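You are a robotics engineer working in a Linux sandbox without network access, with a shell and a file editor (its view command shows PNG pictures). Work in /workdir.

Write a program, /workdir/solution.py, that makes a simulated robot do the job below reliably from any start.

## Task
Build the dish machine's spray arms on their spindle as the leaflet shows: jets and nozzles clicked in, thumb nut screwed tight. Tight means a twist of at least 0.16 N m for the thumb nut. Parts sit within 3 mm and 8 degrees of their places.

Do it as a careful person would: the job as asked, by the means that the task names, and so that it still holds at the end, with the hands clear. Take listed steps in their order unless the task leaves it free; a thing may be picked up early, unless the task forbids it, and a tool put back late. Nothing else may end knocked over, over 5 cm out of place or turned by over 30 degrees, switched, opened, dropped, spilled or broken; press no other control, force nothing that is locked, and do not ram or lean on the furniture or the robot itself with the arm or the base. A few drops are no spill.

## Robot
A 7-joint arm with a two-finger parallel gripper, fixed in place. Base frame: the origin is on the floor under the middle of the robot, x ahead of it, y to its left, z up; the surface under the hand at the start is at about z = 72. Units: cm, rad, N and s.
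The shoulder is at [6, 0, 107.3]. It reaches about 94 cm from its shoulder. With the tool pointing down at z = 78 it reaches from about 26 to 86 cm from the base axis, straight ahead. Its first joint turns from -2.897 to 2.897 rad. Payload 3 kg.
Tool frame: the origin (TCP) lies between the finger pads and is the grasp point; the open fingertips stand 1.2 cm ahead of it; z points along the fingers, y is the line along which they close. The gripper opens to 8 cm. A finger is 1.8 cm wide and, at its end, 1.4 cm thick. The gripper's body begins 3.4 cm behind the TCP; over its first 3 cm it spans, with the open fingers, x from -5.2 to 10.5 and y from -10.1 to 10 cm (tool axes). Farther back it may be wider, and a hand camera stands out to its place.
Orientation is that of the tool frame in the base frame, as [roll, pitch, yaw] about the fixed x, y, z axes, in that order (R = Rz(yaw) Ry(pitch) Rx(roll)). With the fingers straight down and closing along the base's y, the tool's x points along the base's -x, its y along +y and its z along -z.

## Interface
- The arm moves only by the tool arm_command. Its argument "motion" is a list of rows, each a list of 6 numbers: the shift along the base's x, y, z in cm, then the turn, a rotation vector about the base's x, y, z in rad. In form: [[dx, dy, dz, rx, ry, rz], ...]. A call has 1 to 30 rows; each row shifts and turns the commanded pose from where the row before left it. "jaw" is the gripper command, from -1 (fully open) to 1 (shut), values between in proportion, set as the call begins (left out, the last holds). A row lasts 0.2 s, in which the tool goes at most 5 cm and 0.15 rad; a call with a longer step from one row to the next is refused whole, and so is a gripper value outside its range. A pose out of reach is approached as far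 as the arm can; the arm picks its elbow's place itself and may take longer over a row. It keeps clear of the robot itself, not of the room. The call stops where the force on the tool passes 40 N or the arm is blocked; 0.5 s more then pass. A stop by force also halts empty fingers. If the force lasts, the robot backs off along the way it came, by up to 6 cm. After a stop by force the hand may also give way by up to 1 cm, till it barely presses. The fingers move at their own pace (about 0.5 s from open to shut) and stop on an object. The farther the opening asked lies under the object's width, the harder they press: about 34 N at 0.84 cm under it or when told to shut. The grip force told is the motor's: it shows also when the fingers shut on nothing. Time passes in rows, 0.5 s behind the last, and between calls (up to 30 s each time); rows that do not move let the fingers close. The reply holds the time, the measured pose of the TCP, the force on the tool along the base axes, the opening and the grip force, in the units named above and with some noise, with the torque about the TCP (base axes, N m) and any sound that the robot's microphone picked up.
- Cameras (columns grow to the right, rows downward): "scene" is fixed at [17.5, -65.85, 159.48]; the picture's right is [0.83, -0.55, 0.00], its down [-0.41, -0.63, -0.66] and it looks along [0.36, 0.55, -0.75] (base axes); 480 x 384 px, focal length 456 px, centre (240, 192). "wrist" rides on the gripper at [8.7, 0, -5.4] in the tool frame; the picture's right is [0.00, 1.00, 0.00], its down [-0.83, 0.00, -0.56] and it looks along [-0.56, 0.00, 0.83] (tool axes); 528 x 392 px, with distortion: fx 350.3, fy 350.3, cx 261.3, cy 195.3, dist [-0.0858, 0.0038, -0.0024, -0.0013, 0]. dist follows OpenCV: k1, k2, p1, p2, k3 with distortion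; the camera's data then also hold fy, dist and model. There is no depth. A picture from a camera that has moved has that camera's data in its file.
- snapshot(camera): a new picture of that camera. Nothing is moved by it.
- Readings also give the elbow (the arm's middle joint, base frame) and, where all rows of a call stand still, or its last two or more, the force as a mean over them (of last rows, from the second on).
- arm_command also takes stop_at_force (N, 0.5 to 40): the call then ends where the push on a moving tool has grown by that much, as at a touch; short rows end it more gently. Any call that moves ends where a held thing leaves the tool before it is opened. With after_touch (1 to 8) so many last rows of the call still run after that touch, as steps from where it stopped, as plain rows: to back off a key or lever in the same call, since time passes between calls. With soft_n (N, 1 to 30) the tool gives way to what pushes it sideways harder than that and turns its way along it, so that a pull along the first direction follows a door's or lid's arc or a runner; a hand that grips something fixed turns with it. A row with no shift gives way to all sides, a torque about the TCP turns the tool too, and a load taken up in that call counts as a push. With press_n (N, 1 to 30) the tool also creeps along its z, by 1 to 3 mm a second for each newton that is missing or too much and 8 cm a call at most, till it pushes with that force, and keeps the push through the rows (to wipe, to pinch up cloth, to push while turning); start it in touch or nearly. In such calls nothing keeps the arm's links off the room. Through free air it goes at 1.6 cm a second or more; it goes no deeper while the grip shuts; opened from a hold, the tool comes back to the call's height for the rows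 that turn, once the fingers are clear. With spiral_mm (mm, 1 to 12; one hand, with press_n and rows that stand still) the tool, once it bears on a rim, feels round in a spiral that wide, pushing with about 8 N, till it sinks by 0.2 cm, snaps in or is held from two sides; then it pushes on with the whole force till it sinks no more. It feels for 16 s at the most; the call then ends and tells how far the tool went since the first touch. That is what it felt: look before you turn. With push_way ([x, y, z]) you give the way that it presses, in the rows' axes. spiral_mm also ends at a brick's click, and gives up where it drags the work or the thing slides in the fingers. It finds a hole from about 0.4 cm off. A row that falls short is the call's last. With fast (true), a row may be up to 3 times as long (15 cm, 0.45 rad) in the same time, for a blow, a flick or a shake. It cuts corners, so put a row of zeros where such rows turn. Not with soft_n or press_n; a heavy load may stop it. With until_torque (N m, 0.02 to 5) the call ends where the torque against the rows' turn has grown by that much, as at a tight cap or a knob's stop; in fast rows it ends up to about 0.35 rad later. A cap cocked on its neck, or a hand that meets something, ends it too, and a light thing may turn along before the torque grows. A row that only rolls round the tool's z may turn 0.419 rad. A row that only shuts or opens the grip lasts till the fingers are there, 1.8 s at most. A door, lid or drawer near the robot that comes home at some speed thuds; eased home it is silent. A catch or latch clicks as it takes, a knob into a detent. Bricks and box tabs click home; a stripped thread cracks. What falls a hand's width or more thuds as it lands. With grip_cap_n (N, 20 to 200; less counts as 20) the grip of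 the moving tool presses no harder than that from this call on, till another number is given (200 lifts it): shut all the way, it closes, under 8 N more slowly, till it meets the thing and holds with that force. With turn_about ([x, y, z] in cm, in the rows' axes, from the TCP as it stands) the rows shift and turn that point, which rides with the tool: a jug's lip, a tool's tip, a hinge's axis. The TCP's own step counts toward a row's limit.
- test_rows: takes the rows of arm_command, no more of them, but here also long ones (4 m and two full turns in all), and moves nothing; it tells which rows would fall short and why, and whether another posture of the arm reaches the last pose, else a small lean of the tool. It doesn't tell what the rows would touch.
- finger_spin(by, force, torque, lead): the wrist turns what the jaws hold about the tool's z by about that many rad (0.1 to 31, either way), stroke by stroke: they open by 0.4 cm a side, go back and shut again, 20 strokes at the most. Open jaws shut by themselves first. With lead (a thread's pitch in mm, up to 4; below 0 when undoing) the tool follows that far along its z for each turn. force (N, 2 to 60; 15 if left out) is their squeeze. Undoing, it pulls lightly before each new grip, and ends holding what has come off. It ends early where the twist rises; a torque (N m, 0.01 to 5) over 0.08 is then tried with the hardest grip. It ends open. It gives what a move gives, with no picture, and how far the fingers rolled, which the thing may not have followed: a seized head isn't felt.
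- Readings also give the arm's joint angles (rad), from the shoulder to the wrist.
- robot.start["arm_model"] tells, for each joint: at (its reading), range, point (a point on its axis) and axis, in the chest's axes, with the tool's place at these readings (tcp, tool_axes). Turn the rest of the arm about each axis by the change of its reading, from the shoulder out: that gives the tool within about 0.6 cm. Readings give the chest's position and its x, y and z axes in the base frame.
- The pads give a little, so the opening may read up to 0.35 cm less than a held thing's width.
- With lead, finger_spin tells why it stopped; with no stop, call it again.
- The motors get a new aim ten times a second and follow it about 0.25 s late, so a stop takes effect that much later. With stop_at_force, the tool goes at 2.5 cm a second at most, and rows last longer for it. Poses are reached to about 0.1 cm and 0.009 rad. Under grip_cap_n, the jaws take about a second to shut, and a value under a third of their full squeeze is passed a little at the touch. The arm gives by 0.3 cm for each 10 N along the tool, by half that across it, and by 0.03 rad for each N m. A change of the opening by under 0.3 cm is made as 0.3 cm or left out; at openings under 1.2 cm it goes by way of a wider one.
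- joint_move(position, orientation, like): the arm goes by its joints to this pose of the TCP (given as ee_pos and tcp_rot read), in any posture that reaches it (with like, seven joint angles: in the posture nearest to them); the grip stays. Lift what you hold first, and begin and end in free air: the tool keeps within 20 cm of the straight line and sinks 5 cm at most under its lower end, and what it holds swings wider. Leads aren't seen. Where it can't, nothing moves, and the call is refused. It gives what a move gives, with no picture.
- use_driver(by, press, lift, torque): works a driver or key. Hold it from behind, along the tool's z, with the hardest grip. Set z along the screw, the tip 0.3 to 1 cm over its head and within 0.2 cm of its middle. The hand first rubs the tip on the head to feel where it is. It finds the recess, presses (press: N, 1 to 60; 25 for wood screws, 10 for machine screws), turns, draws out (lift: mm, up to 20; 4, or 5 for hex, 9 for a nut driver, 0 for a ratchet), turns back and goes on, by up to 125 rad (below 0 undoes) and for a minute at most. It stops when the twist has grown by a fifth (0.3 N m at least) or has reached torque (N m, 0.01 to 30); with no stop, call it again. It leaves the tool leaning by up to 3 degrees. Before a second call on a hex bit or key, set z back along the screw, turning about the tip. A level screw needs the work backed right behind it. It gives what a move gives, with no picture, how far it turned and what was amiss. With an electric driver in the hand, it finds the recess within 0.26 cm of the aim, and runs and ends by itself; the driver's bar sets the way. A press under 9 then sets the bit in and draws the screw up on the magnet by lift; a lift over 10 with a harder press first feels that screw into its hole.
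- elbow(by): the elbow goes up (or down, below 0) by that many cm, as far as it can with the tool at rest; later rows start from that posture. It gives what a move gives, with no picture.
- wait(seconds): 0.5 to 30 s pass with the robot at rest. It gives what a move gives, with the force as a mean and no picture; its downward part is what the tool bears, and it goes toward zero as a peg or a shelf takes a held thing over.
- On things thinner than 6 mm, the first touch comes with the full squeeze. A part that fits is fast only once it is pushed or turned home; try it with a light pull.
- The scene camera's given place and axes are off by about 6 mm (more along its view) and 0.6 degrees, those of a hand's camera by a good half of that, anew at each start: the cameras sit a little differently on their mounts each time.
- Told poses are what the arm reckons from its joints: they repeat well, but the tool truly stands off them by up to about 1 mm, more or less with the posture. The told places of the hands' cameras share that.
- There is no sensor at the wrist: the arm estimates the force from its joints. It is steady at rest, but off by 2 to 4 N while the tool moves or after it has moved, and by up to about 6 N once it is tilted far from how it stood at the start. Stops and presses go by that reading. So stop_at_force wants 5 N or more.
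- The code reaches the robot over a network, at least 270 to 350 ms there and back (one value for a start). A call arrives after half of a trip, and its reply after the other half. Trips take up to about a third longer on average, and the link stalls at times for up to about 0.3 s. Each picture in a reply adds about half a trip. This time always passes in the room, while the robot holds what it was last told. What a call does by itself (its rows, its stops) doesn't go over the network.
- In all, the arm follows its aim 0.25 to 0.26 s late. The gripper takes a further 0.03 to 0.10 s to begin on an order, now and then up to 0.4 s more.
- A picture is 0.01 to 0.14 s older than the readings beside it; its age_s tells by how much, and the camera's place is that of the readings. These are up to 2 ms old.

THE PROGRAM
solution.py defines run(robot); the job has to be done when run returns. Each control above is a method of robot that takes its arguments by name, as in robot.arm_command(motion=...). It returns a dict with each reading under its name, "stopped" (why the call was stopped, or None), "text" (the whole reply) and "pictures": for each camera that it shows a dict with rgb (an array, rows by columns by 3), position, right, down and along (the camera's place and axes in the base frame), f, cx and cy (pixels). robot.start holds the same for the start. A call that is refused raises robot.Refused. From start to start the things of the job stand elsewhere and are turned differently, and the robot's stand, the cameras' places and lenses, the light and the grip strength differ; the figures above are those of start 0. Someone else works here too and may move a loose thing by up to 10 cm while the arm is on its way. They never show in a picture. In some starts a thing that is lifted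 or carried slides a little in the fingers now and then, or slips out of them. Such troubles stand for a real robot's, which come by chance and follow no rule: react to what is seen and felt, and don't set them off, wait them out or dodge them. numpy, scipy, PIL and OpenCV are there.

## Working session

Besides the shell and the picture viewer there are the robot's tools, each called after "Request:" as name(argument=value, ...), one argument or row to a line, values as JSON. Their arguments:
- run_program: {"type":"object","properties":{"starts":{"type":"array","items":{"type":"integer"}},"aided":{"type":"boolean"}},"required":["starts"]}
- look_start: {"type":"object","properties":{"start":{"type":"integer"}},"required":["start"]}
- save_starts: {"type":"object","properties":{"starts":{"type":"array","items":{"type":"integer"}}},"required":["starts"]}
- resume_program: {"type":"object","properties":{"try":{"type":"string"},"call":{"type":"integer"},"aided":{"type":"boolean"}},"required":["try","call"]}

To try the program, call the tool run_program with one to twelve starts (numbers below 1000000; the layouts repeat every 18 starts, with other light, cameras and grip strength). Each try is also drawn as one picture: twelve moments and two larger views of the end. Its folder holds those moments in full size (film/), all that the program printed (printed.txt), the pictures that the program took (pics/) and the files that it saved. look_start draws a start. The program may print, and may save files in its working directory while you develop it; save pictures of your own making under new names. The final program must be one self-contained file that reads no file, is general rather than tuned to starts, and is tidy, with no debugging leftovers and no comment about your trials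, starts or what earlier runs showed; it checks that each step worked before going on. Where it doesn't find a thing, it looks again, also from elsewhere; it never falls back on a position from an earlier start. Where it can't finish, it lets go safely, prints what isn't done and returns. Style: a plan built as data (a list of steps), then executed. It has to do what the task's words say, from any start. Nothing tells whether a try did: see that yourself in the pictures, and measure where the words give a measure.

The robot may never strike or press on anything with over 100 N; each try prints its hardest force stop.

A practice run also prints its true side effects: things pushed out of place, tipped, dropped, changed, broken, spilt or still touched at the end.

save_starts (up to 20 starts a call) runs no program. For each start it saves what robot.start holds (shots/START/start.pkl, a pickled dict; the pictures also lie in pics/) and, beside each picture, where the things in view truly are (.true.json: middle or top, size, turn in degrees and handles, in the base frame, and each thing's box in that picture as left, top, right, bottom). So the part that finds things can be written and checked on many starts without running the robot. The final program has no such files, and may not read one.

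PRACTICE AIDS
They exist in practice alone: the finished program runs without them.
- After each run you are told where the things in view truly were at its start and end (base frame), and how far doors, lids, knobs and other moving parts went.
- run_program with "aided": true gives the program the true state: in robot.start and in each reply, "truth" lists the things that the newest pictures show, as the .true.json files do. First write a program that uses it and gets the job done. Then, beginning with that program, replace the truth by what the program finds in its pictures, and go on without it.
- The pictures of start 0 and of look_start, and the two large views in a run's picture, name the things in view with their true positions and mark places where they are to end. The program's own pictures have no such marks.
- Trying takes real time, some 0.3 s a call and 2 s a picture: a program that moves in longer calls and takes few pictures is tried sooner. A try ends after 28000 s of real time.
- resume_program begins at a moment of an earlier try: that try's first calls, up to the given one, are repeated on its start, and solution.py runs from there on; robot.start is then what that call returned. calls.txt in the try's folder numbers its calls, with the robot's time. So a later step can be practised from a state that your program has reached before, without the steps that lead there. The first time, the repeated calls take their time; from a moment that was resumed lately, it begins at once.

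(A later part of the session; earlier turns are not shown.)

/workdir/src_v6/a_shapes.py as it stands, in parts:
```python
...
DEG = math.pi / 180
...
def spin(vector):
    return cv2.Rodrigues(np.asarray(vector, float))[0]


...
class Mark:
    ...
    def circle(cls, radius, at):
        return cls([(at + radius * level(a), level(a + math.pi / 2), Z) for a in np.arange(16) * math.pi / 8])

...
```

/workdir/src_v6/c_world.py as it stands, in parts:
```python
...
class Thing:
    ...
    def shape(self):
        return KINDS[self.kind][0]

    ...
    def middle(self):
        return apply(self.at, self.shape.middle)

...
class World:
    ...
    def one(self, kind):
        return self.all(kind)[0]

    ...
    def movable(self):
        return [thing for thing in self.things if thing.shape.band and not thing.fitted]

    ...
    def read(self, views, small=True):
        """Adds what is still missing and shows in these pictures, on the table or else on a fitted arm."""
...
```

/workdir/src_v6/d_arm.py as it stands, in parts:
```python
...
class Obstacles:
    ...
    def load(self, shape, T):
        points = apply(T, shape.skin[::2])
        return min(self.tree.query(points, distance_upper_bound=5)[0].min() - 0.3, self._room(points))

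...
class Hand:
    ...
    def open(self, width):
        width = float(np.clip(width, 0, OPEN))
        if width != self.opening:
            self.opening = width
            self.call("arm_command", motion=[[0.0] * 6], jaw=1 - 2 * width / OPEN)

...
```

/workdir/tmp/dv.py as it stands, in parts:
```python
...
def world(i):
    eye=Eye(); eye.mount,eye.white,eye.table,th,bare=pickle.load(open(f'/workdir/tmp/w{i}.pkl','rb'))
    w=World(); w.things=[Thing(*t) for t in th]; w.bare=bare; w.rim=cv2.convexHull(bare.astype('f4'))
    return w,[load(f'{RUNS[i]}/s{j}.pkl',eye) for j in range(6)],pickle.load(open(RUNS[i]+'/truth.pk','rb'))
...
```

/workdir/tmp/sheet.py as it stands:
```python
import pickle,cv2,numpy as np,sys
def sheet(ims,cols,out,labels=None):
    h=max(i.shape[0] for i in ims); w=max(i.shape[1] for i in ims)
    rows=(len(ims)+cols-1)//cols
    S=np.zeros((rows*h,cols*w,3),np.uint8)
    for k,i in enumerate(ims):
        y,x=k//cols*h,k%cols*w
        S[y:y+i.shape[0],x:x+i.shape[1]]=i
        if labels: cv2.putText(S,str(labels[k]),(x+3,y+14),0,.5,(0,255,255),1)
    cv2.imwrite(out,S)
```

View /workdir/runs/045_start408/film.png

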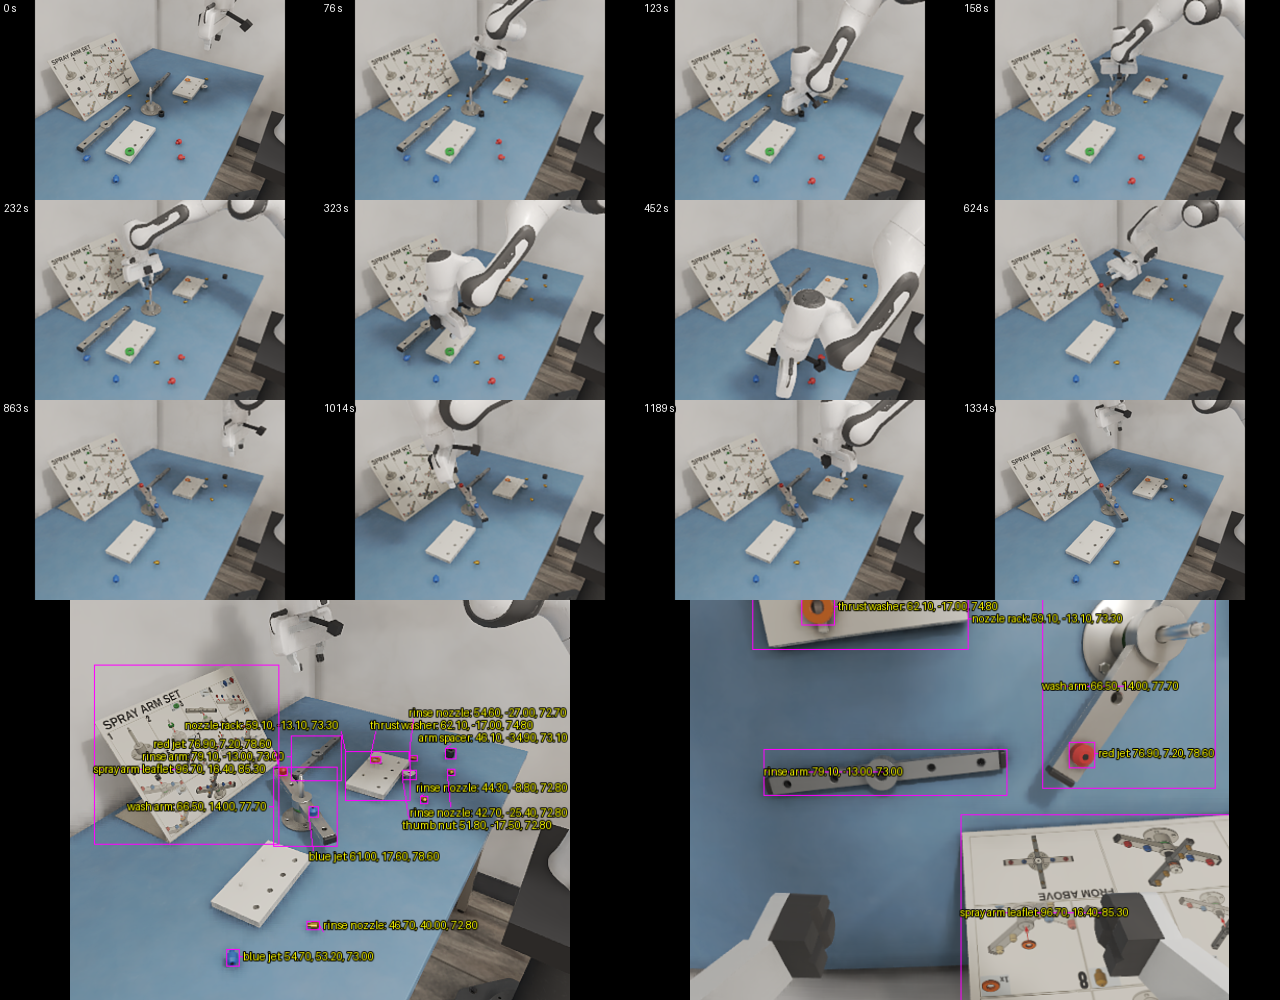

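```bash
cd /workdir && cat runs/045_start408/printed.txt | cut -c1-300; awk '{print $4}' runs/045_start408/calls.txt | sort | uniq -c; awk 'NF>4' runs/045_start408/calls.txt | head -20; sed -n 215,300p runs/045_start408/calls.txt | awk '{printf "%s:%s:%s ", $1,$2,substr($4,1,4)}'; ls runs/045_start408/pics | sed -n 1,6p; cat tmp/dev_tail.py
```

```text
Hitch: the arm did not get through: stopped in row 14: the held thing left the tool; the commanded pose is now the measured one
Hitch: not found: red jet
Hitch: not found: red jet
Hitch: not found: red jet
Hitch: not found: red jet
Hitch: not found: red jet
Hitch: not found: red jet
Hitch: not found: red jet
Hitch: not found: red jet
Not done: second red jet in an outer socket; second blue jet in an inner socket; spacer on the spindle; rinse arm on the spindle; first nozzle in the rinse arm; second nozzle in the rinse arm; third nozzle in the rinse arm; fourth nozzle in the rinse arm; washer on the spindle; arms crossed; thumb n
    370 arm_command
      2 elbow
    222 snapshot
215:517.2:arm_ 216:518.8:arm_ 217:519.2:snap 218:527.4:arm_ 219:531.2:arm_ 220:532.7:arm_ 221:533.7:arm_ 222:534.0:snap 223:537.0:arm_ 224:537.3:snap 225:540.1:arm_ 226:543.4:arm_ 227:544.6:arm_ 228:546.8:arm_ 229:547.1:snap 230:551.9:arm_ 231:553.5:arm_ 232:558.6:arm_ 233:559.9:arm_ 234:560.2:snap 235:563.1:arm_ 236:563.5:snap 237:566.0:arm_ 238:569.2:arm_ 239:570.5:arm_ 240:572.7:arm_ 241:573.0:snap 242:581.2:arm_ 243:585.6:arm_ 244:586.0:snap 245:588.7:arm_ 246:589.0:snap 247:591.5:arm_ 248:593.0:arm_ 249:594.4:arm_ 250:598.3:arm_ 251:599.5:arm_ 252:602.6:arm_ 253:603.6:arm_ 254:604.6:arm_ 255:605.6:arm_ 256:609.0:arm_ 257:609.3:snap 258:611.6:arm_ 259:612.8:arm_ 260:614.0:arm_ 261:615.2:arm_ 262:617.3:arm_ 263:618.3:arm_ 264:620.9:arm_ 265:622.4:arm_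 266:624.0:arm_ 267:624.3:snap 268:631.5:arm_ 269:633.1:arm_ 270:633.4:snap 271:639.1:arm_ 272:639.4:snap 273:642.8:arm_ 274:643.1:snap 275:647.8:arm_ 276:648.1:snap 277:652.2:arm_ 278:652.5:snap 279:656.2:arm_ 280:656.5:snap 281:661.9:arm_ 282:662.3:snap 283:665.4:arm_ 284:665.7:snap 285:668.8:arm_ 286:669.1:snap 287:672.0:arm_ 288:672.4:snap 289:675.9:arm_ 290:676.2:snap 291:679.7:arm_ 292:680.0:snap 293:685.2:arm_ 294:688.1:arm_ 295:688.5:snap 296:691.6:arm_ 297:691.9:snap 298:695.0:arm_ 299:695.3:snap 300:698.4:arm_ 000_scene.json
000_scene.png
000_wrist.json
000_wrist.png
002_wrist.json
002_wrist.png


# ===== dev tail =====
import re, sys as _sys, pickle as _pk, time as _time, traceback as _tb
np.set_printoptions(suppress=True, linewidth=220, precision=2)
_NAME={'arm bearing':'bearing','arm spacer':'spacer','thrust washer':'washer','rinse nozzle':'nozzle','thumb nut':'nut','nozzle rack':'rack','jet rack':'rack','spray arm leaflet':'leaflet'}
class _S: gap=8; depth=0; n=0; truth=None; job=None; out=None
def _log(*a): print('  '*_S.depth+' '.join(str(x) for x in a))
def _tr(thing,at=None):
    c=[t for t in (_S.truth or []) if _NAME.get(t['name'],t['name'])==thing.kind]
    m=thing.middle if at is None else apply(at,thing.shape.middle)
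    s=f'{thing.kind}@{m} tilt={tilt_of(thing.at if at is None else at)/DEG:.0f} s={thing.score:.2f}'
    if thing.shape.sockets: s+=f' yaw={bearing((thing.at if at is None else at)[:3,0])/DEG:.1f}'
    if not c: return s
    t=min(c,key=lambda t:norm(m-t['centre']))
    return s+f" | err={m-t['centre']} ttilt={t['tilt']} tyaw={t['yaw']}"
class _Proxy:
    def __init__(s,r): s._r=r; s.start=r.start; s.Refused=r.Refused
    def __getattr__(s,name):
        def f(**k):
            _S.n+=1
            r=getattr(s._r,name)(**k)
            extra=[l[:230] for l in r['text'].split('\n') if not l.startswith(('time','ee_pos','tcp_rot','contact','moment','finger_gap','grasp_f','joint','elbow:','chest','mean force','truth'))]
            if name=='snapshot':
                _S.truth=r.get('truth')
                if SAVE: _pk.dump(dict(pic=r['pictures']['wrist'],gap=_S.gap,truth=_S.truth),open(f'v{_S.n:03d}.pkl','wb'))
                _log(f'#{_S.n} snapshot')
            else:
                _S.gap=r['finger_gap']
                kk={a:(len(b) if a=='motion' else np.round(b,2)) for a,b in k.items()}
                _log(f"#{_S.n} {name[:6]} {kk} t={r['time']} p={r['ee_pos']} F={r['contact_force']} gap={r['finger_gap']}",(f"M={r['moment']}" if name=='finger_spin' else ''),(r['stopped'] or '')[:200].split(': the force on the tool changed')[0],[e for e in extra if not e.startswith('stopped')] or '')
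            return r
        return f
def _wrap(cls,name,after=None):
    f=getattr(cls,name)
    def g(self,*a,**k):
        t=_time.process_time()
        if cls is Job and name not in ('slide_in','right_stem','plan_grip','look_at_hold','sits','clicked_in'): _log('>',name,*[_tr(x) if isinstance(x,Thing) else x for x in a if not isinstance(x,(np.ndarray,list))])
        if cls is Job: _S.depth+=1
        try:
            r=f(self,*a,**k)
            if after: _log('=',name,after(self,r,*a),f'({_time.process_time()-t:.1f}s)')
            return r
        except Hitch as h:
            if cls is Job: _log('!! HITCH',name,h)
            raise
        finally:
            if cls is Job: _S.depth-=1
    setattr(cls,name,g); g.__name__=name
def _hold(h): return f'o={h[:3,3]} pitch={hand_pitch(h)/DEG:.1f} y={h[1,2]:.2f}'
def _tool(T): return 'None' if T is None else f'{T[:3,3]} head={bearing(np.cross(T[:3,1],Z))/DEG:.0f} pitch={math.atan2(-T[2,0],-T[2,2])/DEG:.0f}'
def _last(s,r,*a): return '; '.join(_tr(t) for t in s.world.fitted() if t.kind==(a[0] if a else 'nut'))
_wrap(Job,'survey',lambda s,r:'\n'.join(_tr(t) for t in s.world.things))
_wrap(Job,'measure_spindle',lambda s,r:f'{s.axis} heading {s.heading/DEG:.1f} leaflet {bearing(s.world.one("leaflet").at[:3,1])/DEG:.1f}')
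for _n in ('shove','make_room','take','lay','study','turn','cross_arms','recover','uncover','clear_round','set_arms','unscrew'): _wrap(Job,_n)
_wrap(Job,'sits',lambda s,r,p,v:f'{r} '+_tr(p))
_wrap(Job,'set_in'); _wrap(Job,'slide_in',lambda s,r,*a:f'depth={r:.2f} z'+_zs()); _wrap(Job,'press_home'); _wrap(Job,'straighten'); _wrap(Job,'clicked_in',lambda s,r,p,reach,*a:f'{r} '+_lean(p,reach)+' TRUTH '+_state(s.hand))
def _lean(p,reach):
    l=inv(p.host.at)@p.at; return f"in={p.host.shape.seat-apply(l,p.shape.low*Z)[2]:.2f} lean r{l[0,2]*np.sign(reach)/DEG:.0f} t{l[1,2]*np.sign(reach)/DEG:.0f} s={p.score:.2f}"
_wrap(World,'follow_stem',lambda s,r,p,reach,v,c:f'{r} '+_lean(p,reach))
def _state(hand):
    if not _S.truth: return ''
    p=hand.measured[:3,3]
    c=[x for x in _S.truth if x['name'] in('rinse nozzle','red jet','blue jet')]
    if not c: return ''
    n=min(c,key=lambda x:norm(p-x['centre'])); noz=n['name']=='rinse nozzle'
    a=[x for x in _S.truth if x['name']==('rinse arm' if noz else 'wash arm')]
    if not a: return ''
    a=a[0]; y=a['yaw']*DEG; v=np.array(n['centre'])-a['centre']; r=v@level(y)
    deep=(83.67 if noz else 79.6)-n['centre'][2]-a['tilt']*DEG*(abs(r)-1.4)
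    return f"t{n['tilt']} a{a['tilt']} y{a['yaw']:.0f} r{abs(r):.2f} tan{np.sign(r)*v@level(y+math.pi/2):.2f} in{deep:.2f}"
def _spy(name):
    f=getattr(Hand,name)
    def g(self,*a,**k):
        r=f(self,*a,**k); who=_sys._getframe(1).f_code.co_name
        if who in('set_in','push_in','press_home','slide_in','straighten') and _S.truth:
            self.look(); _log('TRUTH',who,name,a[-1] if name=='bear_down' else a[1],_state(self),'SNAP' if self.snapped else '',f"F{self.push:.0f}",_zs() if name=='bear_down' else '')
        return r
    setattr(Hand,name,g)
_spy('feel'); _spy('bear_down')
_fo=Hand.follow
def _follow(self,*a,**k):
    r=_fo(self,*a,**k)
    if _sys._getframe(1).f_code.co_name=='slide_in': _S.zs=_S.__dict__.get('zs','')+f' {100*(self.measured-self.aim)[2,3]:.0f}'
    if _sys._getframe(1).f_code.co_name=='bear_down': _S.zs=_S.__dict__.get('zs','')+f' {self.push:.0f}'
    return r
Hand.follow=_follow
def _zs():
    z=_S.__dict__.get('zs',''); _S.zs=''; return z
_wrap(Job,'right_stem',lambda s,r,*a:(s.hand.look(),_log('TRUTH righted',r,_state(s.hand)))[1] if _S.truth else r)
_wrap(Job,'over_socket',lambda s,r,*a:_tool(r)+f' ERR rel={wrap(bearing(r[:3,2])-bearing(s.axis-r[:3,3]))/DEG:.0f}')
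_wrap(Job,'over_tip',lambda s,r,*a:_tool(r)+f' ERR {(s.hand.measured-r)[:3,3]}')
for _n in ('thread','slip_on','plug','screw'): _wrap(Job,_n)
_wrap(Job,'_read',lambda s,r,*a:s.world.missing())
_wrap(Job,'look_at_hold',lambda s,r:_hold(s.held.hold)+' '+_tr(s.held.part,r[1].at))
_wrap(World,'recognise',lambda s,r,t,v:f'{r} '+_tr(t))
_wrap(World,'follow_arms',lambda s,r,*a:'; '.join(re.sub(r'@.*?tilt=\d+','',_tr(t),1) for t in s.arms()))
_wrap(Job,'plan_grip',lambda s,r,*a:r and f'{_tool(r.tool)} {_hold(r.hold)} c={r.cost:.1f} w={r.width} op={r.opening:.1f}')
_wrap(Planner,'spot',lambda s,r,*a:_tool(r))
_wrap(Planner,'working_arms',lambda s,r:[round(bearing(t.at[:3,0])/DEG) for t in r])
DEV_HOOK
PLAN=[(n,getattr(Job,f.__name__),*a) for n,f,*a in PLAN]
def _checkpoint(i,f):
    def g(job,*a):
        _S.job=job
        st={k:v for k,v in job.__dict__.items() if k not in('hand','planner')}
        class P(_pk.Pickler):
            def reducer_override(s,o):
                if type(o).__name__ in('Thing','World','Grip','Eye'): return (dict,(),None,None,iter([('__cls',type(o).__name__)]+list(o.__dict__.items())))
                return NotImplemented
        P(open(f'ck{_S.n:03d}.pkl','wb')).dump((i,st,job.hand.eye,job.hand.aim,job.hand.opening))
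        _log(f'===== step {i} {PLAN[i][0]} after call {_S.n} cpu={_time.process_time():.0f}')
        return f(job,*a)
    return g
PLAN=[(n,_checkpoint(i,f),*a) for i,(n,f,*a) in enumerate(PLAN)]
def _revive(o,memo):
    if id(o) in memo: return memo[id(o)]
    if isinstance(o,dict) and '__cls' in o:
        x=memo[id(o)]=object.__new__(globals()[o['__cls']]); x.__dict__.update({k:_revive(v,memo) for k,v in o.items() if k!='__cls'}); return x
    if isinstance(o,dict): return {k:_revive(v,memo) for k,v in o.items()}
    if isinstance(o,list): return [_revive(v,memo) for v in o]
    if isinstance(o,tuple): return tuple(_revive(v,memo) for v in o)
    return o
_run=run
def run(robot):
    global PLAN
    out=_sys.stdout; _sys.stdout=open('log.txt','w',buffering=1); _S.depth=0; _S.n=0
    try:
        if RESUME:
            import base64
            i,st,eye,aim,op=_revive(_pk.loads(base64.b64decode(RESUME)),{})
            def init(self,robot):
                self.standing=None; self.__dict__.update(st); self.hand=Hand(robot); self.hand.eye=eye; self.hand.aim=aim; self.hand.opening=op; self.planner=Planner(self.hand,self.world)
            Job.__init__=init; _S.n=RESUME_N
            full=PLAN; PLAN=[(n,(lambda *a:None) if k<i else f,*a) for k,(n,f,*a) in enumerate(full)]
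        _run(_Proxy(robot))
    except Exception:
        print('CRASH',_tb.format_exc())
    _sys.stdout.close(); _sys.stdout=out
    L=open('log.txt').read().split('\n')
    print('\n'.join([l[:110] for l in L if l.startswith('Hitch:')][:8]+[l[:200] for l in L[-(8 if any(l.startswith('CRASH') for l in L) else 2):]]))
```

```bash
cd /workdir && cat > tmp/trace.py <<'E'
import sys,json,glob,numpy as np,os
d=sys.argv[1]; a,b=int(sys.argv[2]),int(sys.argv[3])
prev=0;out=[]
for l in open(d+'/calls.txt'):
    w=l.split()
    if not w[0].isdigit(): continue
    n,t=int(w[0]),float(w[1])
    if a<=n<=b:
        f=f'{d}/pics/{n:03d}_wrist.json'
        if w[3]=='snapshot' and os.path.exists(f):
            j=json.load(open(f)); p=np.array(j['position']); R=np.c_[j['right'],j['down'],j['along']]
            Y=np.array([0,1,0.]); al=np.array([-.562,0,.827]); al/=np.linalg.norm(al)
            M=np.c_[Y,np.cross(al,Y),al]; T=R@M.T; o=p-T@np.array([8.655,0,-5.32])
            out.append(f'[{o[0]:.0f},{o[1]:.0f},{o[2]:.0f}]\n' if len(out)%14>11 else f'[{o[0]:.0f},{o[1]:.0f},{o[2]:.0f}]')
        else: out.append(f'{n}{w[3][0]}{t-prev:.1f}')
    prev=t
print(' '.join(out))
E
python tmp/trace.py runs/045_start408 215 594
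```

```text
215a1.4 216a1.6 217s0.4 218a8.2 219a3.8 220a1.5 221a1.0 222s0.3 223a3.0 224s0.3 225a2.8 226a3.3 227a1.2 228a2.2 229s0.3 230a4.8 231a1.6 232a5.1 233a1.3 234s0.3 235a2.9 236s0.4 237a2.5 238a3.2 239a1.3 240a2.2 [61,17,79]
 242a8.2 243a4.4 244s0.4 245a2.7 246s0.3 247a2.5 248a1.5 249a1.4 250a3.9 251a1.2 252a3.1 253a1.0 254a1.0 255a1.0 256a3.4 257s0.3 258a2.3 259a1.2 260a1.2 261a1.2 262a2.1 263a1.0 264a2.6 265a1.5 266a1.6 267s0.3 268a7.2 269a1.6 270s0.3 271a5.7 [38,43,84] 273a3.4 [38,43,77] 275a4.7 276s0.3 277a4.1 278s0.3 279a3.7 280s0.3 281a5.4 [75,2,84] 283a3.1 [75,2,81]
 285a3.1 286s0.3 287a2.9 288s0.4 289a3.5 290s0.3 291a3.5 292s0.3 293a5.2 294a2.9 295s0.4 296a3.1 297s0.3 298a3.1 299s0.3 300a3.1 301s0.3 302a3.1 303a1.4 304s0.4 305a4.1 306s0.3 307a4.1 308s0.4 309a8.0 [44,29,96] 311a5.6 [49,19,96]
 313a3.6 [63,15,95] 315a4.0 [55,39,96] 317a3.1 [34,24,97] 319a3.2 [46,1,95] 321a7.0 322s0.3 323a3.1 324s0.3 325a3.1 326s0.4 327a2.8 328s0.3 329a3.6 330s0.3 331a3.5 332s0.3 333a5.5 334s0.4 335a3.1 [23,-37,104] 337a3.1 [33,-13,104] 339a3.0 [35,9,104]
 341a3.1 342s0.3 343a3.1 344s0.3 345a4.2 [48,46,104] 347a4.1 [75,13,104] 349a6.9 [72,-24,104] 351a4.7 [43,26,96] 353a3.0 [52,20,96]
 355a4.6 [68,16,94] 357a3.7 [47,35,96] 359a4.0 360s0.3 361a6.4 362s0.3 363a3.1 364s0.3 365a3.1 366s0.3 367a2.9 368s0.4 369a3.4 370s0.4 371a3.5 372s0.3 373a3.7 374s0.3 375a3.1 376s0.4 377a3.1 378s0.3 379a3.1 [28,-34,104] 381a3.1 [35,-9,104]
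 383a3.1 [34,13,104] 385a4.2 [24,37,104] 387a4.1 [42,51,104] 389a7.0 [73,23,104] 391a4.6 [75,-14,104] 393a3.4 [43,26,96] 395a4.0 [49,15,94]
 397a3.1 [63,16,94] 399a3.3 400s0.3 401a7.0 402s0.4 403a3.1 404s0.4 405a3.1 406s0.3 407a2.9 408s0.3 409a3.5 410s0.4 411a3.5 412s0.3 413a3.6 414s0.3 415a3.1 416s0.3 417a3.1 418s0.4 419a3.1 420s0.3 421a3.1 422s0.4 423a3.1 [36,-3,104]
 425a4.1 [31,19,104] 427a4.1 [17,40,104] 429a7.3 [32,58,104] 431a5.7 [67,35,104] 433a5.5 [76,-1,104] 435a4.1 [43,26,96] 437a3.7 [49,15,94]
 439a3.0 [68,16,94] 441a6.9 [47,35,96] 443a3.1 [32,20,96] 445a3.1 446s0.3 447a2.9 448s0.4 449a3.5 450s0.3 451a3.5 452s0.3 453a5.5 454a1.2 [64,24,104] 456a3.5 457a1.5 458s0.3 459a3.1 460s0.3 461a3.1 462s0.4 463a3.1 464s0.3 465a3.1 466s0.3 467a4.1 468s0.4 469a4.1 470s0.3 471a8.5 472s0.3 473a7.4 474a3.0 475s0.3 476a3.9 477s0.3 478a4.1 479s0.3 480a3.0 481s0.3 482a4.0 483s0.4 484a6.9 485s0.4 486a3.1 487s0.3 488a3.1 489s0.3 490a2.9 491s0.3 492a3.5 493s0.3 494a3.5 495s0.4 496a5.4 [58,36,104] 498a3.1 [67,10,104] 500a3.1 [66,-19,104] 502a3.2 503s0.3 504a3.1 505s0.4 506a3.0 [24,-37,104]
 508a4.1 [34,-13,104] 510a4.2 [35,9,104] 512a8.4 [28,34,104] 514a6.1 [47,46,104] 516a3.7 [75,14,104] 518a6.1 [72,-23,104] 520a7.5 521a3.4 522s0.3 523a3.3 524s0.3 525a5.3 526s0.4 527a3.1 528s0.3 529a3.1 530s0.3 531a2.9 532s0.3 533a3.5 534s0.3 535a3.5 536s0.4 537a3.8 538s0.4 539a3.1 540s0.3 541a3.1 542s0.4 543a3.1 544s0.3 545a3.1 546s0.3 547a3.1 548s0.3 549a4.1 550s0.4 551a4.1 552a1.4 553s0.3 554a7.1 555s0.3 556a6.2 557s0.3 558a6.6 559s0.4 560a4.0 561s0.3 562a3.6 563s0.4 564a4.0 565s0.3 566a6.9 567s0.3 568a3.1 569a1.5 [54,45,96] 571a3.1 572s0.3 573a2.9 574s0.3 575a3.5 [48,9,97] 577a3.5 [44,-20,104]
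 579a3.3 [48,2,104] 581a3.1 [42,24,104] 583a3.1 [61,31,104] 585a3.1 [68,3,104] 587a3.1 [63,-25,104] 589a3.1 [53,-39,104] 591a4.1 [33,-29,104]
 593a4.1 [36,-4,104]
```

```bash
cd /workdir && cp solution.py final_045.py && cat > solution.py <<'E'
def run(robot):
    print(robot.start["text"][:900])
E
python tmp/trace.py runs/045_start408 1 215 | tr -d '\n' | cut -c1-3000
```

```text
1a3.9 [44,-18,104] 3a3.1 4s0.3 5a3.1 6s0.3 7a2.8 8s0.4 9a3.4 [60,33,104] 11a3.5 [68,6,104] 13a35.0 14s0.3 15a5.8 16s0.3 17a12.8 18a3.9 19s0.3 20a3.8 [64,7,91] 22a3.5 23a3.2 24a1.2 25a2.2 26s0.4 27a3.7 [45,27,77] 29a1.8 30a3.1 31a1.2 32a1.8 33a6.6 34a1.4 35s0.3 36a3.9 [38,44,78] 38a3.7 39a3.2 40a1.2 41a2.3 42s0.3 43a5.9 44s0.3 45a1.8 46a3.1 47a1.0 48a1.8 49a5.4 50a1.2 51s0.4 52a3.7 53s0.3 54a3.1 55a3.2 56a1.2 57a2.3 58s0.3 59a3.9 60s0.3 61a2.1 62a3.0 63a1.1 64a1.8 65a3.4 66a4.6 67s0.3 68a3.9 69s0.4 70a3.8 71a3.2 72a1.2 73a2.3 [75,-8,78] 75a7.9 76a3.2 [79,-13,78] 78a1.8 79a3.0 80a1.4 81a1.9 82a9.1 83e1.8 84a1.4 85a1.2 86s0.4 87a3.3 88a2.1 89s0.3 90a3.8 91a1.4 92a3.2 93a1.3 94a2.2 95s0.3 96a7.8 97a3.5 98s0.3 99a1.9 100a3.1 101a1.2 102a1.8 103a2.4 104a7.1 105a3.4 106a1.5 107s0.3 108a4.1 109s0.3 110a3.7 111a3.3 112a1.2 113a2.2 114s0.4 115a5.0 116s0.3 117a1.8 118a3.0 119a1.3 120a1.8 121a7.0 122a1.2 123s0.3 124a3.9 125s0.3 126a3.6 127a3.2 128a1.7 129a2.3 130s0.3 131a4.3 [55,0,83] 133a2.0 134a1.6 135a6.1 136a1.2 137a1.7 138a1.2 139s0.3 140a2.4 141a3.9 142s0.4 143a3.3 144s0.4 145a2.8 146a3.0 147a1.8 148a2.2 149s0.3 150a5.0 [57,42,85] 152a2.3 153a1.6 154a6.7 155a1.2 156a1.7 157a1.2 [57,42,80] 159a3.2 160a4.6 [67,14,88] 162a4.3 163s0.4 164a4.1 165a3.0 166a1.3 167a2.2 [67,14,89] 169a6.4 170e1.6 171a1.4 [76,35,84] 173a1.8 174a3.0 175a1.2 176a1.9 177a7.2 178a3.6 179a1.5 180s0.3 181a2.9 [67,14,89] 183a2.6 184a3.0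 185a1.2 186a2.3 187s0.3 188a7.9 189a3.6 190a1.4 191s0.4 192a2.9 [70,52,83] 194a2.6 195a1.4 196a1.4 197a2.9 198a1.2 199a3.0 200a1.1 201a1.0 202a1.0 203a1.1 204a3.4 [44,53,78] 206a2.1 207a1.2 208a1.2 209a1.3 210a1.2 211a1.3 212a1.6 213a1.6 214a2.7 215a1.4
```

Request:
resume_program(
  try="045_start408",
  call=293,
)

```text
start 408: the program ran to its end; ended at 685 s after 0 calls; force stops 1, the hardest at 87 N; side effects: wa jet3 on the floor; picture: runs/046_start408/film.png
truly, at the start (base frame, cm): arm bearing middle [57.3, 42.1, 74.4], turned -72.0 degrees; wash arm middle [75.8, 35.2, 73.2], turned 92.0 degrees; arm spacer middle [59.8, 15.3, 73.1], turned 14.0 degrees; rinse arm middle [75.4, -7.6, 73.0], turned -84.0 degrees; thrust washer middle [62.1, -17.0, 74.8], turned -87.0 degrees; red jet middle [44.6, 26.8, 73.0], turned -112.0 degrees; blue jet middle [54.7, 53.2, 73.0], turned 132.0 degrees; blue jet middle [69.8, 52.1, 73.0], turned 76.0 degrees; red jet middle [39.9, 33.1, 73.0], turned 25.0 degrees; rinse nozzle middle [54.7, 0.3, 72.7], turned -126.0 degrees; rinse nozzle middle [82.3, 10.9, 72.7], turned -131.0 degrees; rinse nozzle middle [54.6, -27.0, 72.7], turned 13.0 degrees; rinse nozzle middle [71.2, 10.0, 72.7], turned -111.0 degrees; thumb nut middle [51.8, -17.5, 72.8], turned -29.0 degrees
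truly, at the end (base frame, cm): wash arm middle [66.5, 14.0, 77.7], turned 147.0 degrees; arm spacer middle [46.1, -34.9, 73.1], turned -62.0 degrees; rinse arm middle [79.1, -13.0, 73.0], turned -87.0 degrees; thrust washer middle [62.1, -17.0, 74.8], turned -87.0 degrees; red jet middle [76.9, 7.2, 78.6], turned -116.0 degrees; blue jet middle [54.7, 53.2, 73.0], turned 132.0 degrees; blue jet middle [61.0, 17.6, 78.6], turned -93.0 degrees; rinse nozzle middle [44.3, -8.8, 72.8], turned 60.0 degrees; rinse nozzle middle [46.7, 40.0, 72.8], turned 120.0 degrees; rinse nozzle middle [54.6, -27.0, 72.7], turned 13.0 degrees; rinse nozzle middle [42.7, -25.4, 72.8], turned -120.0 degrees; thumb nut middle [51.8, -17.5, 72.8], turned -29.0 degrees
time: 685.2
ee_pos: [42.06, -49.92, 104.02]
tcp_rot: [-3.13, -0.26, 2.267]
contact_force: [-0.5, 0.0, 1.5]
moment: [0.23, -0.13, 0.09]
finger_gap: 7.97
grasp_force: 0.0
joint angles: [-0.363, 0.485, -0.709, 1.566, 0.253, 1.463, -0.239]
elbow: [23.1, -12.2, 132.3]
joints allow a turn about the tool's z of: [2.618, -3.491]
chest position: [0.01, -0.05, 107.3]
chest axes: [[1.0, -0.0001, -0.0001], [0.0001, 1.0, 0.0005], [0.0001, -0.0005, 1.0]]
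stops so far: 1, the hardest at 87 N
stopped in row 14: the force on the tool passed its limit at 87 N (the readings are from after the stop); the commanded pose is now the measured one
```

View /workdir/runs/046_start408/film.png

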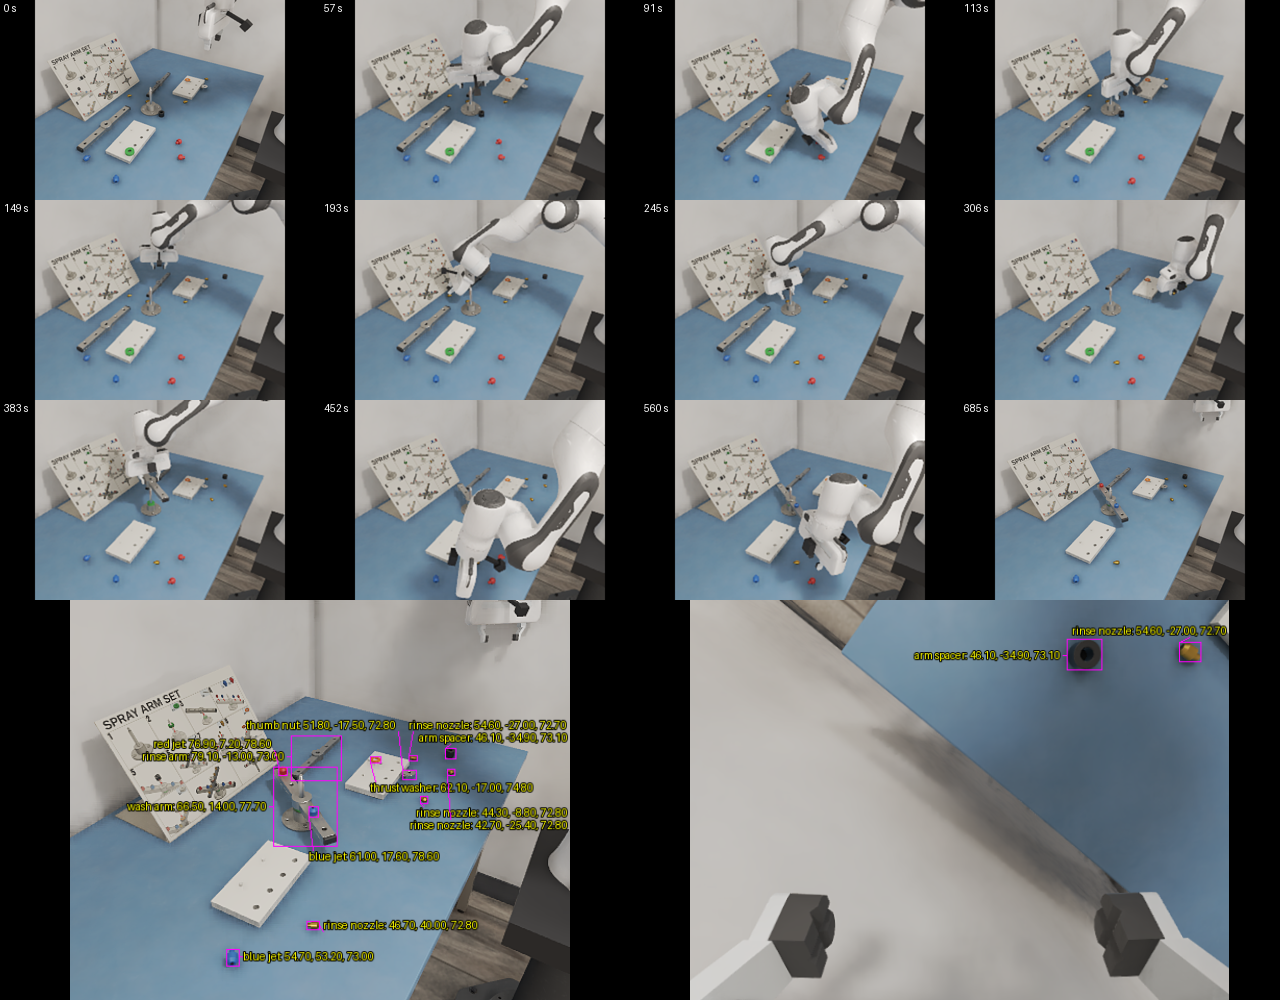

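```bash
cd /workdir && cp final_045.py solution.py; ls runs/046_start408 runs/046_start408/film; cat shots/*12*/pics/000_scene.json 2>/dev/null | head -30; ls shots | head -30
```

```text
runs/046_start408:
calls.txt
film
film.png
printed.txt
solution.py

runs/046_start408/film:
00_0s.png
01_57s.png
02_91s.png
03_113s.png
04_149s.png
05_193s.png
06_245s.png
07_306s.png
08_383s.png
09_452s.png
10_560s.png
11_685s.png
{"position": [34.05, -45.24, 162.61], "right": [0.9382, -0.346, 0.0], "down": [-0.2779, -0.7535, -0.5958], "along": [0.2062, 0.559, -0.8031], "f": 379.1, "cx": 240.0, "cy": 192.0, "age_s": 0.106}0
1
10
1000
11
12
13
14
15
16
17
18
19
2
3
36
4
5
54321
6
7
8
9
```

```bash
cd /workdir && cat tmp/dv.py; cat tmp/p3.py | head -40; python - <<'E'
from PIL import Image, ImageDraw
S=Image.new('RGB',(6*300,3*240))
for i in range(18):
    im=Image.open(f'shots/{i}/pics/000_scene.png').resize((300,240)); ImageDraw.Draw(im).text((4,4),str(i),fill='red')
    S.paste(im,(i%6*300,i//6*240))
S.save('tmp/scenes18.png')
E
```

```text
import sys,glob,pickle,time,os
sys.path.insert(0,'/workdir/tmp')
from sheet import sheet
for _f in sorted(glob.glob('/workdir/src/[a-z]_*.py')): exec(compile(open(_f).read(),_f,'exec'))
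np.set_printoptions(suppress=True,linewidth=200,precision=3)
RUNS=sorted(glob.glob('/workdir/runs/00[89]_*'))
def load(f,eye):
    d=pickle.load(open(f,'rb')); v=View(d['pic'],8. if d['gap']>7.8 else d['gap'],eye); v.d=d; v.rgb=d['pic']['rgb']; return v
def overlay(v,items,centre=None,half=60,s=4,gamma=1,dots=True):
    if centre is None: centre=v.project(apply(items[0][1],items[0][0].middle))
    hw=np.array([half,half] if np.isscalar(half) else half)
    M=np.array([[s,0,s*(hw[0]-centre[0])],[0,s,s*(hw[1]-centre[1])]],float)
    im=cv2.warpAffine(np.ascontiguousarray(v.rgb[:,:,::-1]),M,(int(2*hw[0]*s),int(2*hw[1]*s)),flags=cv2.INTER_CUBIC)
    im=(255*(im/255.)**gamma).astype('u1')
    for sh,T in items:
        _,px,n,o=v.contour(sh,inv(v.camera)@T)
        for p,oo in zip(px@M[:,:2].T+M[:,2],o):
            if dots: cv2.circle(im,(int(p[0]*4),int(p[1]*4)),4,(0,255,255) if oo else (255,0,255),-1,cv2.LINE_AA,2)
    return im
NAME={'arm bearing':'bearing','arm spacer':'spacer','thrust washer':'washer','rinse nozzle':'nozzle','thumb nut':'nut','nozzle rack':'rack','jet rack':'rack','spray arm leaflet':'leaflet'}
def truth_poses(t):
    k=NAME.get(t['name'],t['name']); sh=KINDS[k][0]; c=np.array(t['centre'],float); yaw=t['yaw']*DEG; tilt=t['tilt']*DEG
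    if k=='rack': return k,[pose((c[0],c[1],72),spin(Z*yaw))]
    if k=='leaflet': return k,[pose(c,spin(Z*yaw))]
    Rs=[spin(Z*yaw)] if t['tilt']==0 else [tipped(yaw+j*np.pi/2,tilt) for j in range(4)]
    return k,[pose(c-R@sh.middle,R) for R in Rs]
def world(i):
    eye=Eye(); eye.mount,eye.white,eye.table,th,bare=pickle.load(open(f'/workdir/tmp/w{i}.pkl','rb'))
    w=World(); w.things=[Thing(*t) for t in th]; w.bare=bare; w.rim=cv2.convexHull(bare.astype('f4'))
    return w,[load(f'{RUNS[i]}/s{j}.pkl',eye) for j in range(6)],pickle.load(open(RUNS[i]+'/truth.pk','rb'))
def _revive(o,memo):
    if id(o) in memo: return memo[id(o)]
    if isinstance(o,dict) and '__cls' in o:
        x=memo[id(o)]=object.__new__(globals()[o['__cls']]); x.__dict__.update({k:_revive(v,memo) for k,v in o.items() if k!='__cls'}); return x
    if isinstance(o,dict): return {k:_revive(v,memo) for k,v in o.items()}
    if isinstance(o,list): return [_revive(v,memo) for v in o]
    if isinstance(o,tuple): return tuple(_revive(v,memo) for v in o)
    return o
def rdir(n): return glob.glob(f'/workdir/runs/{n}*')[0]
def ck(run,n):
    """latest checkpoint at or before call n -> (state, eye)"""
    f=[f for f in sorted(glob.glob(rdir(run)+'/ck*.pkl')) if int(f[-7:-4])<=n][-1]
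    i,st,eye,aim,op=_revive(pickle.load(open(f,'rb')),{}); return st,eye
def vw(run,n,eye=None): return load(f'{rdir(run)}/v{n:03d}.pkl',eye or ck(run,n)[1])
exec(open('/workdir/tmp/dv.py').read())
class R: pass
def setup(run,n,lay):
    st,eye=ck(run,n); r=R(); r.start=pickle.load(open(f'/workdir/shots/{lay}/start.pkl','rb')); h=Hand(r); return st,h,Planner(h,st['world'])
def why(pl,held,arm,reach):
    w=pl.world; ob=pl.obstacles(); below=pl.obstacles(arm,*w.riders(arm))
    tools=[mouth(arm,reach)@pose(axes=spin(Z*t))@inv(held.hold) for t in ROUND]
    st=pl.hand.chain.postures(tools,pl.hand.joints)[1]
    hv=pl.hand.chain.postures([shifted(hovering(t),up*Z) for up in (0,HIGHER) for t in tools],pl.hand.joints)[1].reshape(2,-1).max(0)
    s=''
    for t,a,b in zip(tools,st,hv):
        gap=held.width+.8; sunk=shifted(t,-Z*TIPPING*abs(reach)); landed=shifted(landing(t,arm,reach),.8*Z)
        if a==np.inf: c='.'
        elif b==np.inf: c=','
        elif below.body(sunk)<.15: c='b'
        elif below.fingers(sunk,gap)<.1: c='f'
        elif ob.hand(hovering(t),gap,(NOZZLE,held.hold))<.25: c='h'
        elif ob.body(landed)<.2: c='l'
        elif below.body(shifted(landed,-Z*TIPPING*abs(reach)))<.15: c='L'
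        elif pl.crowding(ob,shifted(t,.3*Z),gap,(0,2,5),-.3) is None: c='c'
        else: c='O'
        s+=c
    return s
if __name__=='__main__':
  for run,lay,line,kind,reach in (('036_start199',1,730,'rinse arm',-11),('036_start199',1,944,'rinse arm',-5.5),('036_start207',9,451,'wash arm',-6.5),('035_start198',0,822,'rinse arm',-5.5)):
    import re
    n=max(int(m) for m in re.findall(r'#(\d+)',''.join(open(rdir(run)+'/log.txt').readlines()[:line])))
    st,h,pl=setup(run,n,lay); w=pl.world; arm=w.one(kind)
    print(run,reach,[round(a.heading/DEG) for a in w.arms()],[round(a.heading/DEG) for a in st['ghosts']],w.one('spindle').at[:2,3])
    for p,o in ((-75,(-1.15,0,.8)),(-80,(-1.05,0,.72)),(-86,(-1.03,0,.65))):
        print('  ',p,why(pl,Grip(None,None,pose(o,hand_axes(0,p*DEG).T),1.44),arm,reach))
```

View /workdir/tmp/scenes18.png

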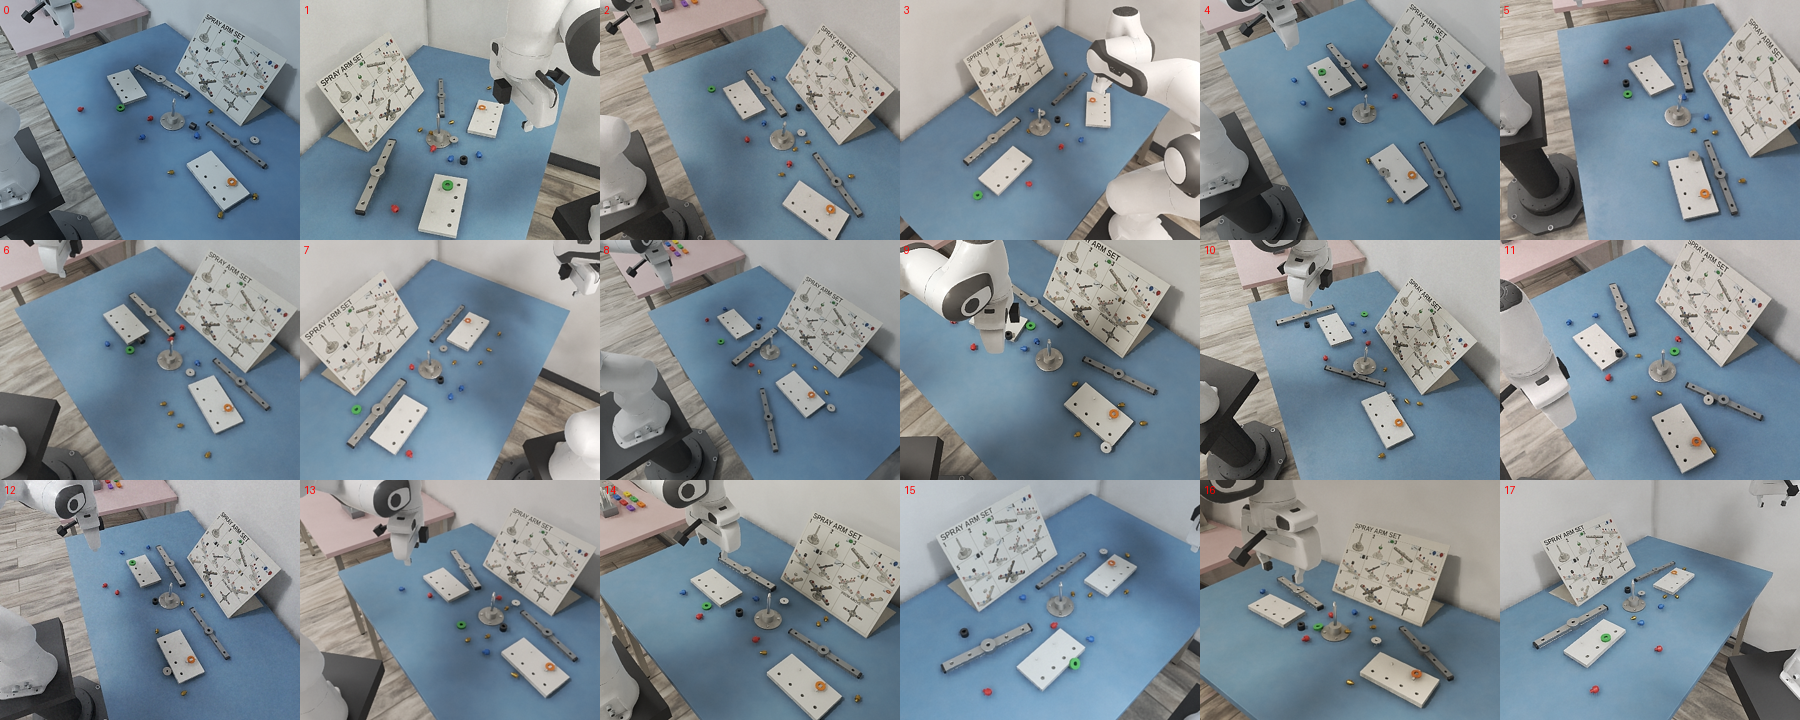

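```bash
cd /workdir && export OMP_NUM_THREADS=1 OPENBLAS_NUM_THREADS=1 && cat > tmp/t1.py <<'E'
exec(open('/workdir/tmp/dv.py').read())
import json
ims=[]
for i in range(18):
    w,views,_=world(i)
    sp=w.one('spindle').at[:2,3]; lf=w.one('leaflet')
    rect=cv2.minAreaRect(w.bare.astype('f4'))
    ang=round(lf.heading/(45*DEG))*45*DEG
    ax=spin(Z*ang)[:2,:2]
    loc=(w.bare-sp)@ax
    parts=np.array([(t.middle[:2]-sp)@ax for t in w.movable()])
    st=pickle.load(open(f'shots/{i}/start.pkl','rb')); sc=st['pictures']['scene']
    eye,along=np.array(sc['position']),np.array(sc['along']); aim=eye+along*(72-eye[2])/along[2]
    print(i,'leaflet %.0f'%(lf.heading/DEG),'bare fwd %.0f..%.0f side %.0f..%.0f'%(loc[:,0].min(),loc[:,0].max(),loc[:,1].min(),loc[:,1].max()),'parts side %.0f..%.0f fwd %.0f'%(parts[:,1].min(),parts[:,1].max(),parts[:,0].min()),'base',np.round(-sp@ax),'aim',np.round((aim[:2]-sp)@ax),'hand',np.round((np.array(st['ee_pos'][:2])-sp)@ax))
    im=np.full((110*2,170*2,3),255,'u1')
    P=lambda p:(int((85-p[1])*2),int((45-p[0])*2))
    # scene picture warped
    g=np.stack(np.meshgrid(85-np.arange(340)/2,45-np.arange(220)/2),-1)[...,::-1]
    pts=np.dstack([g@ax.T+sp,np.full(g.shape[:2],72.)])-eye
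    u=sc['cx']+sc['f']*(pts@np.array(sc['right']))/(pts@along); v=sc['cy']+sc['f']*(pts@np.array(sc['down']))/(pts@along)
    im=cv2.remap(np.ascontiguousarray(sc['rgb'][:,:,::-1]),u.astype('f4'),v.astype('f4'),cv2.INTER_LINEAR)
    hull=(w.rim[:,0]-sp)@ax
    cv2.polylines(im,[np.array([P(p) for p in hull])],True,(0,0,255),1)
    cv2.circle(im,P(-sp@ax),4,(0,255,0),-1)
    ims.append(im)
cv2.imwrite('tmp/o.png',np.vstack([np.hstack(ims[k*4:k*4+4] if k<4 else ims[16:]+[0*im]*2) for k in range(5)]))
E
python tmp/t1.py
```

```text
0 leaflet 2 bare fwd -39..37 side -64..64 parts side -42..26 fwd -29 base [-66.   6.] aim [-7.  4.] hand [-27.  30.]
1 leaflet -46 bare fwd -39..40 side -63..57 parts side -39..33 fwd -17 base [-66.  11.] aim [  1. -11.] hand [-30.  22.]
2 leaflet -3 bare fwd -39..37 side -54..64 parts side -33..39 fwd -14 base [-67.  11.] aim [-7. 14.] hand [-33.  37.]
3 leaflet 0 bare fwd -39..41 side -64..64 parts side -42..41 fwd -19 base [-61.  16.] aim [-2. -6.] hand [-26.  -7.]
4 leaflet -1 bare fwd -39..41 side -64..63 parts side -37..31 fwd -19 base [-61.   6.] aim [-7.  2.] hand [-22.  16.]
5 leaflet 1 bare fwd -39..41 side -64..63 parts side -33..42 fwd -21 base [-66.  16.] aim [-10.   1.] hand [-27.  36.]
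6 leaflet 46 bare fwd -39..32 side -63..61 parts side -37..24 fwd -16 base [-71.   6.] aim [-7.  5.] hand [-22.  26.]
7 leaflet -46 bare fwd -39..39 side -64..64 parts side -32..33 fwd -17 base [-66.   6.] aim [-5. -7.] hand [-36. -37.]
8 leaflet 3 bare fwd -39..39 side -64..64 parts side -39..40 fwd -22 base [-67.   1.] aim [-10.   2.] hand [-32.  32.]
9 leaflet 43 bare fwd -39..35 side -63..64 parts side -39..39 fwd -16 base [-72.   1.] aim [-0.  0.] hand [-16.   2.]
10 leaflet 44 bare fwd -39..35 side -64..63 parts side -37..42 fwd -15 base [-71.  11.] aim [-5.  6.] hand [-17.   3.]
11 leaflet -4 bare fwd -40..29 side -64..64 parts side -33..41 fwd -17 base [-77.   6.] aim [-0.  7.] hand [-40. -10.]
12 leaflet 0 bare fwd -40..40 side -64..64 parts side -41..39 fwd -27 base [-67. -14.] aim [-9.  4.] hand [-28.  15.]
13 leaflet 45 bare fwd -39..32 side -64..64 parts side -30..35 fwd -21 base [-72.   1.] aim [-7. 18.] hand [-25.  12.]
14 leaflet -1 bare fwd -38..41 side -64..64 parts side -40..32 fwd -18 base [-61.   6.] aim [-1. 10.] hand [-16.   8.]
15 leaflet 3 bare fwd -39..38 side -64..64 parts side -39..39 fwd -20 base [-66.   6.] aim [5. 0.] hand [-30. -25.]
16 leaflet 0 bare fwd -39..36 side -64..64 parts side -33..41 fwd -16 base [-72.  16.] aim [21.  9.] hand [-29. -11.]
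17 leaflet 49 bare fwd -39..36 side -63..64 parts side -39..40 fwd -24 base [-72.   1.] aim [-3. -8.] hand [-36. -41.]
```

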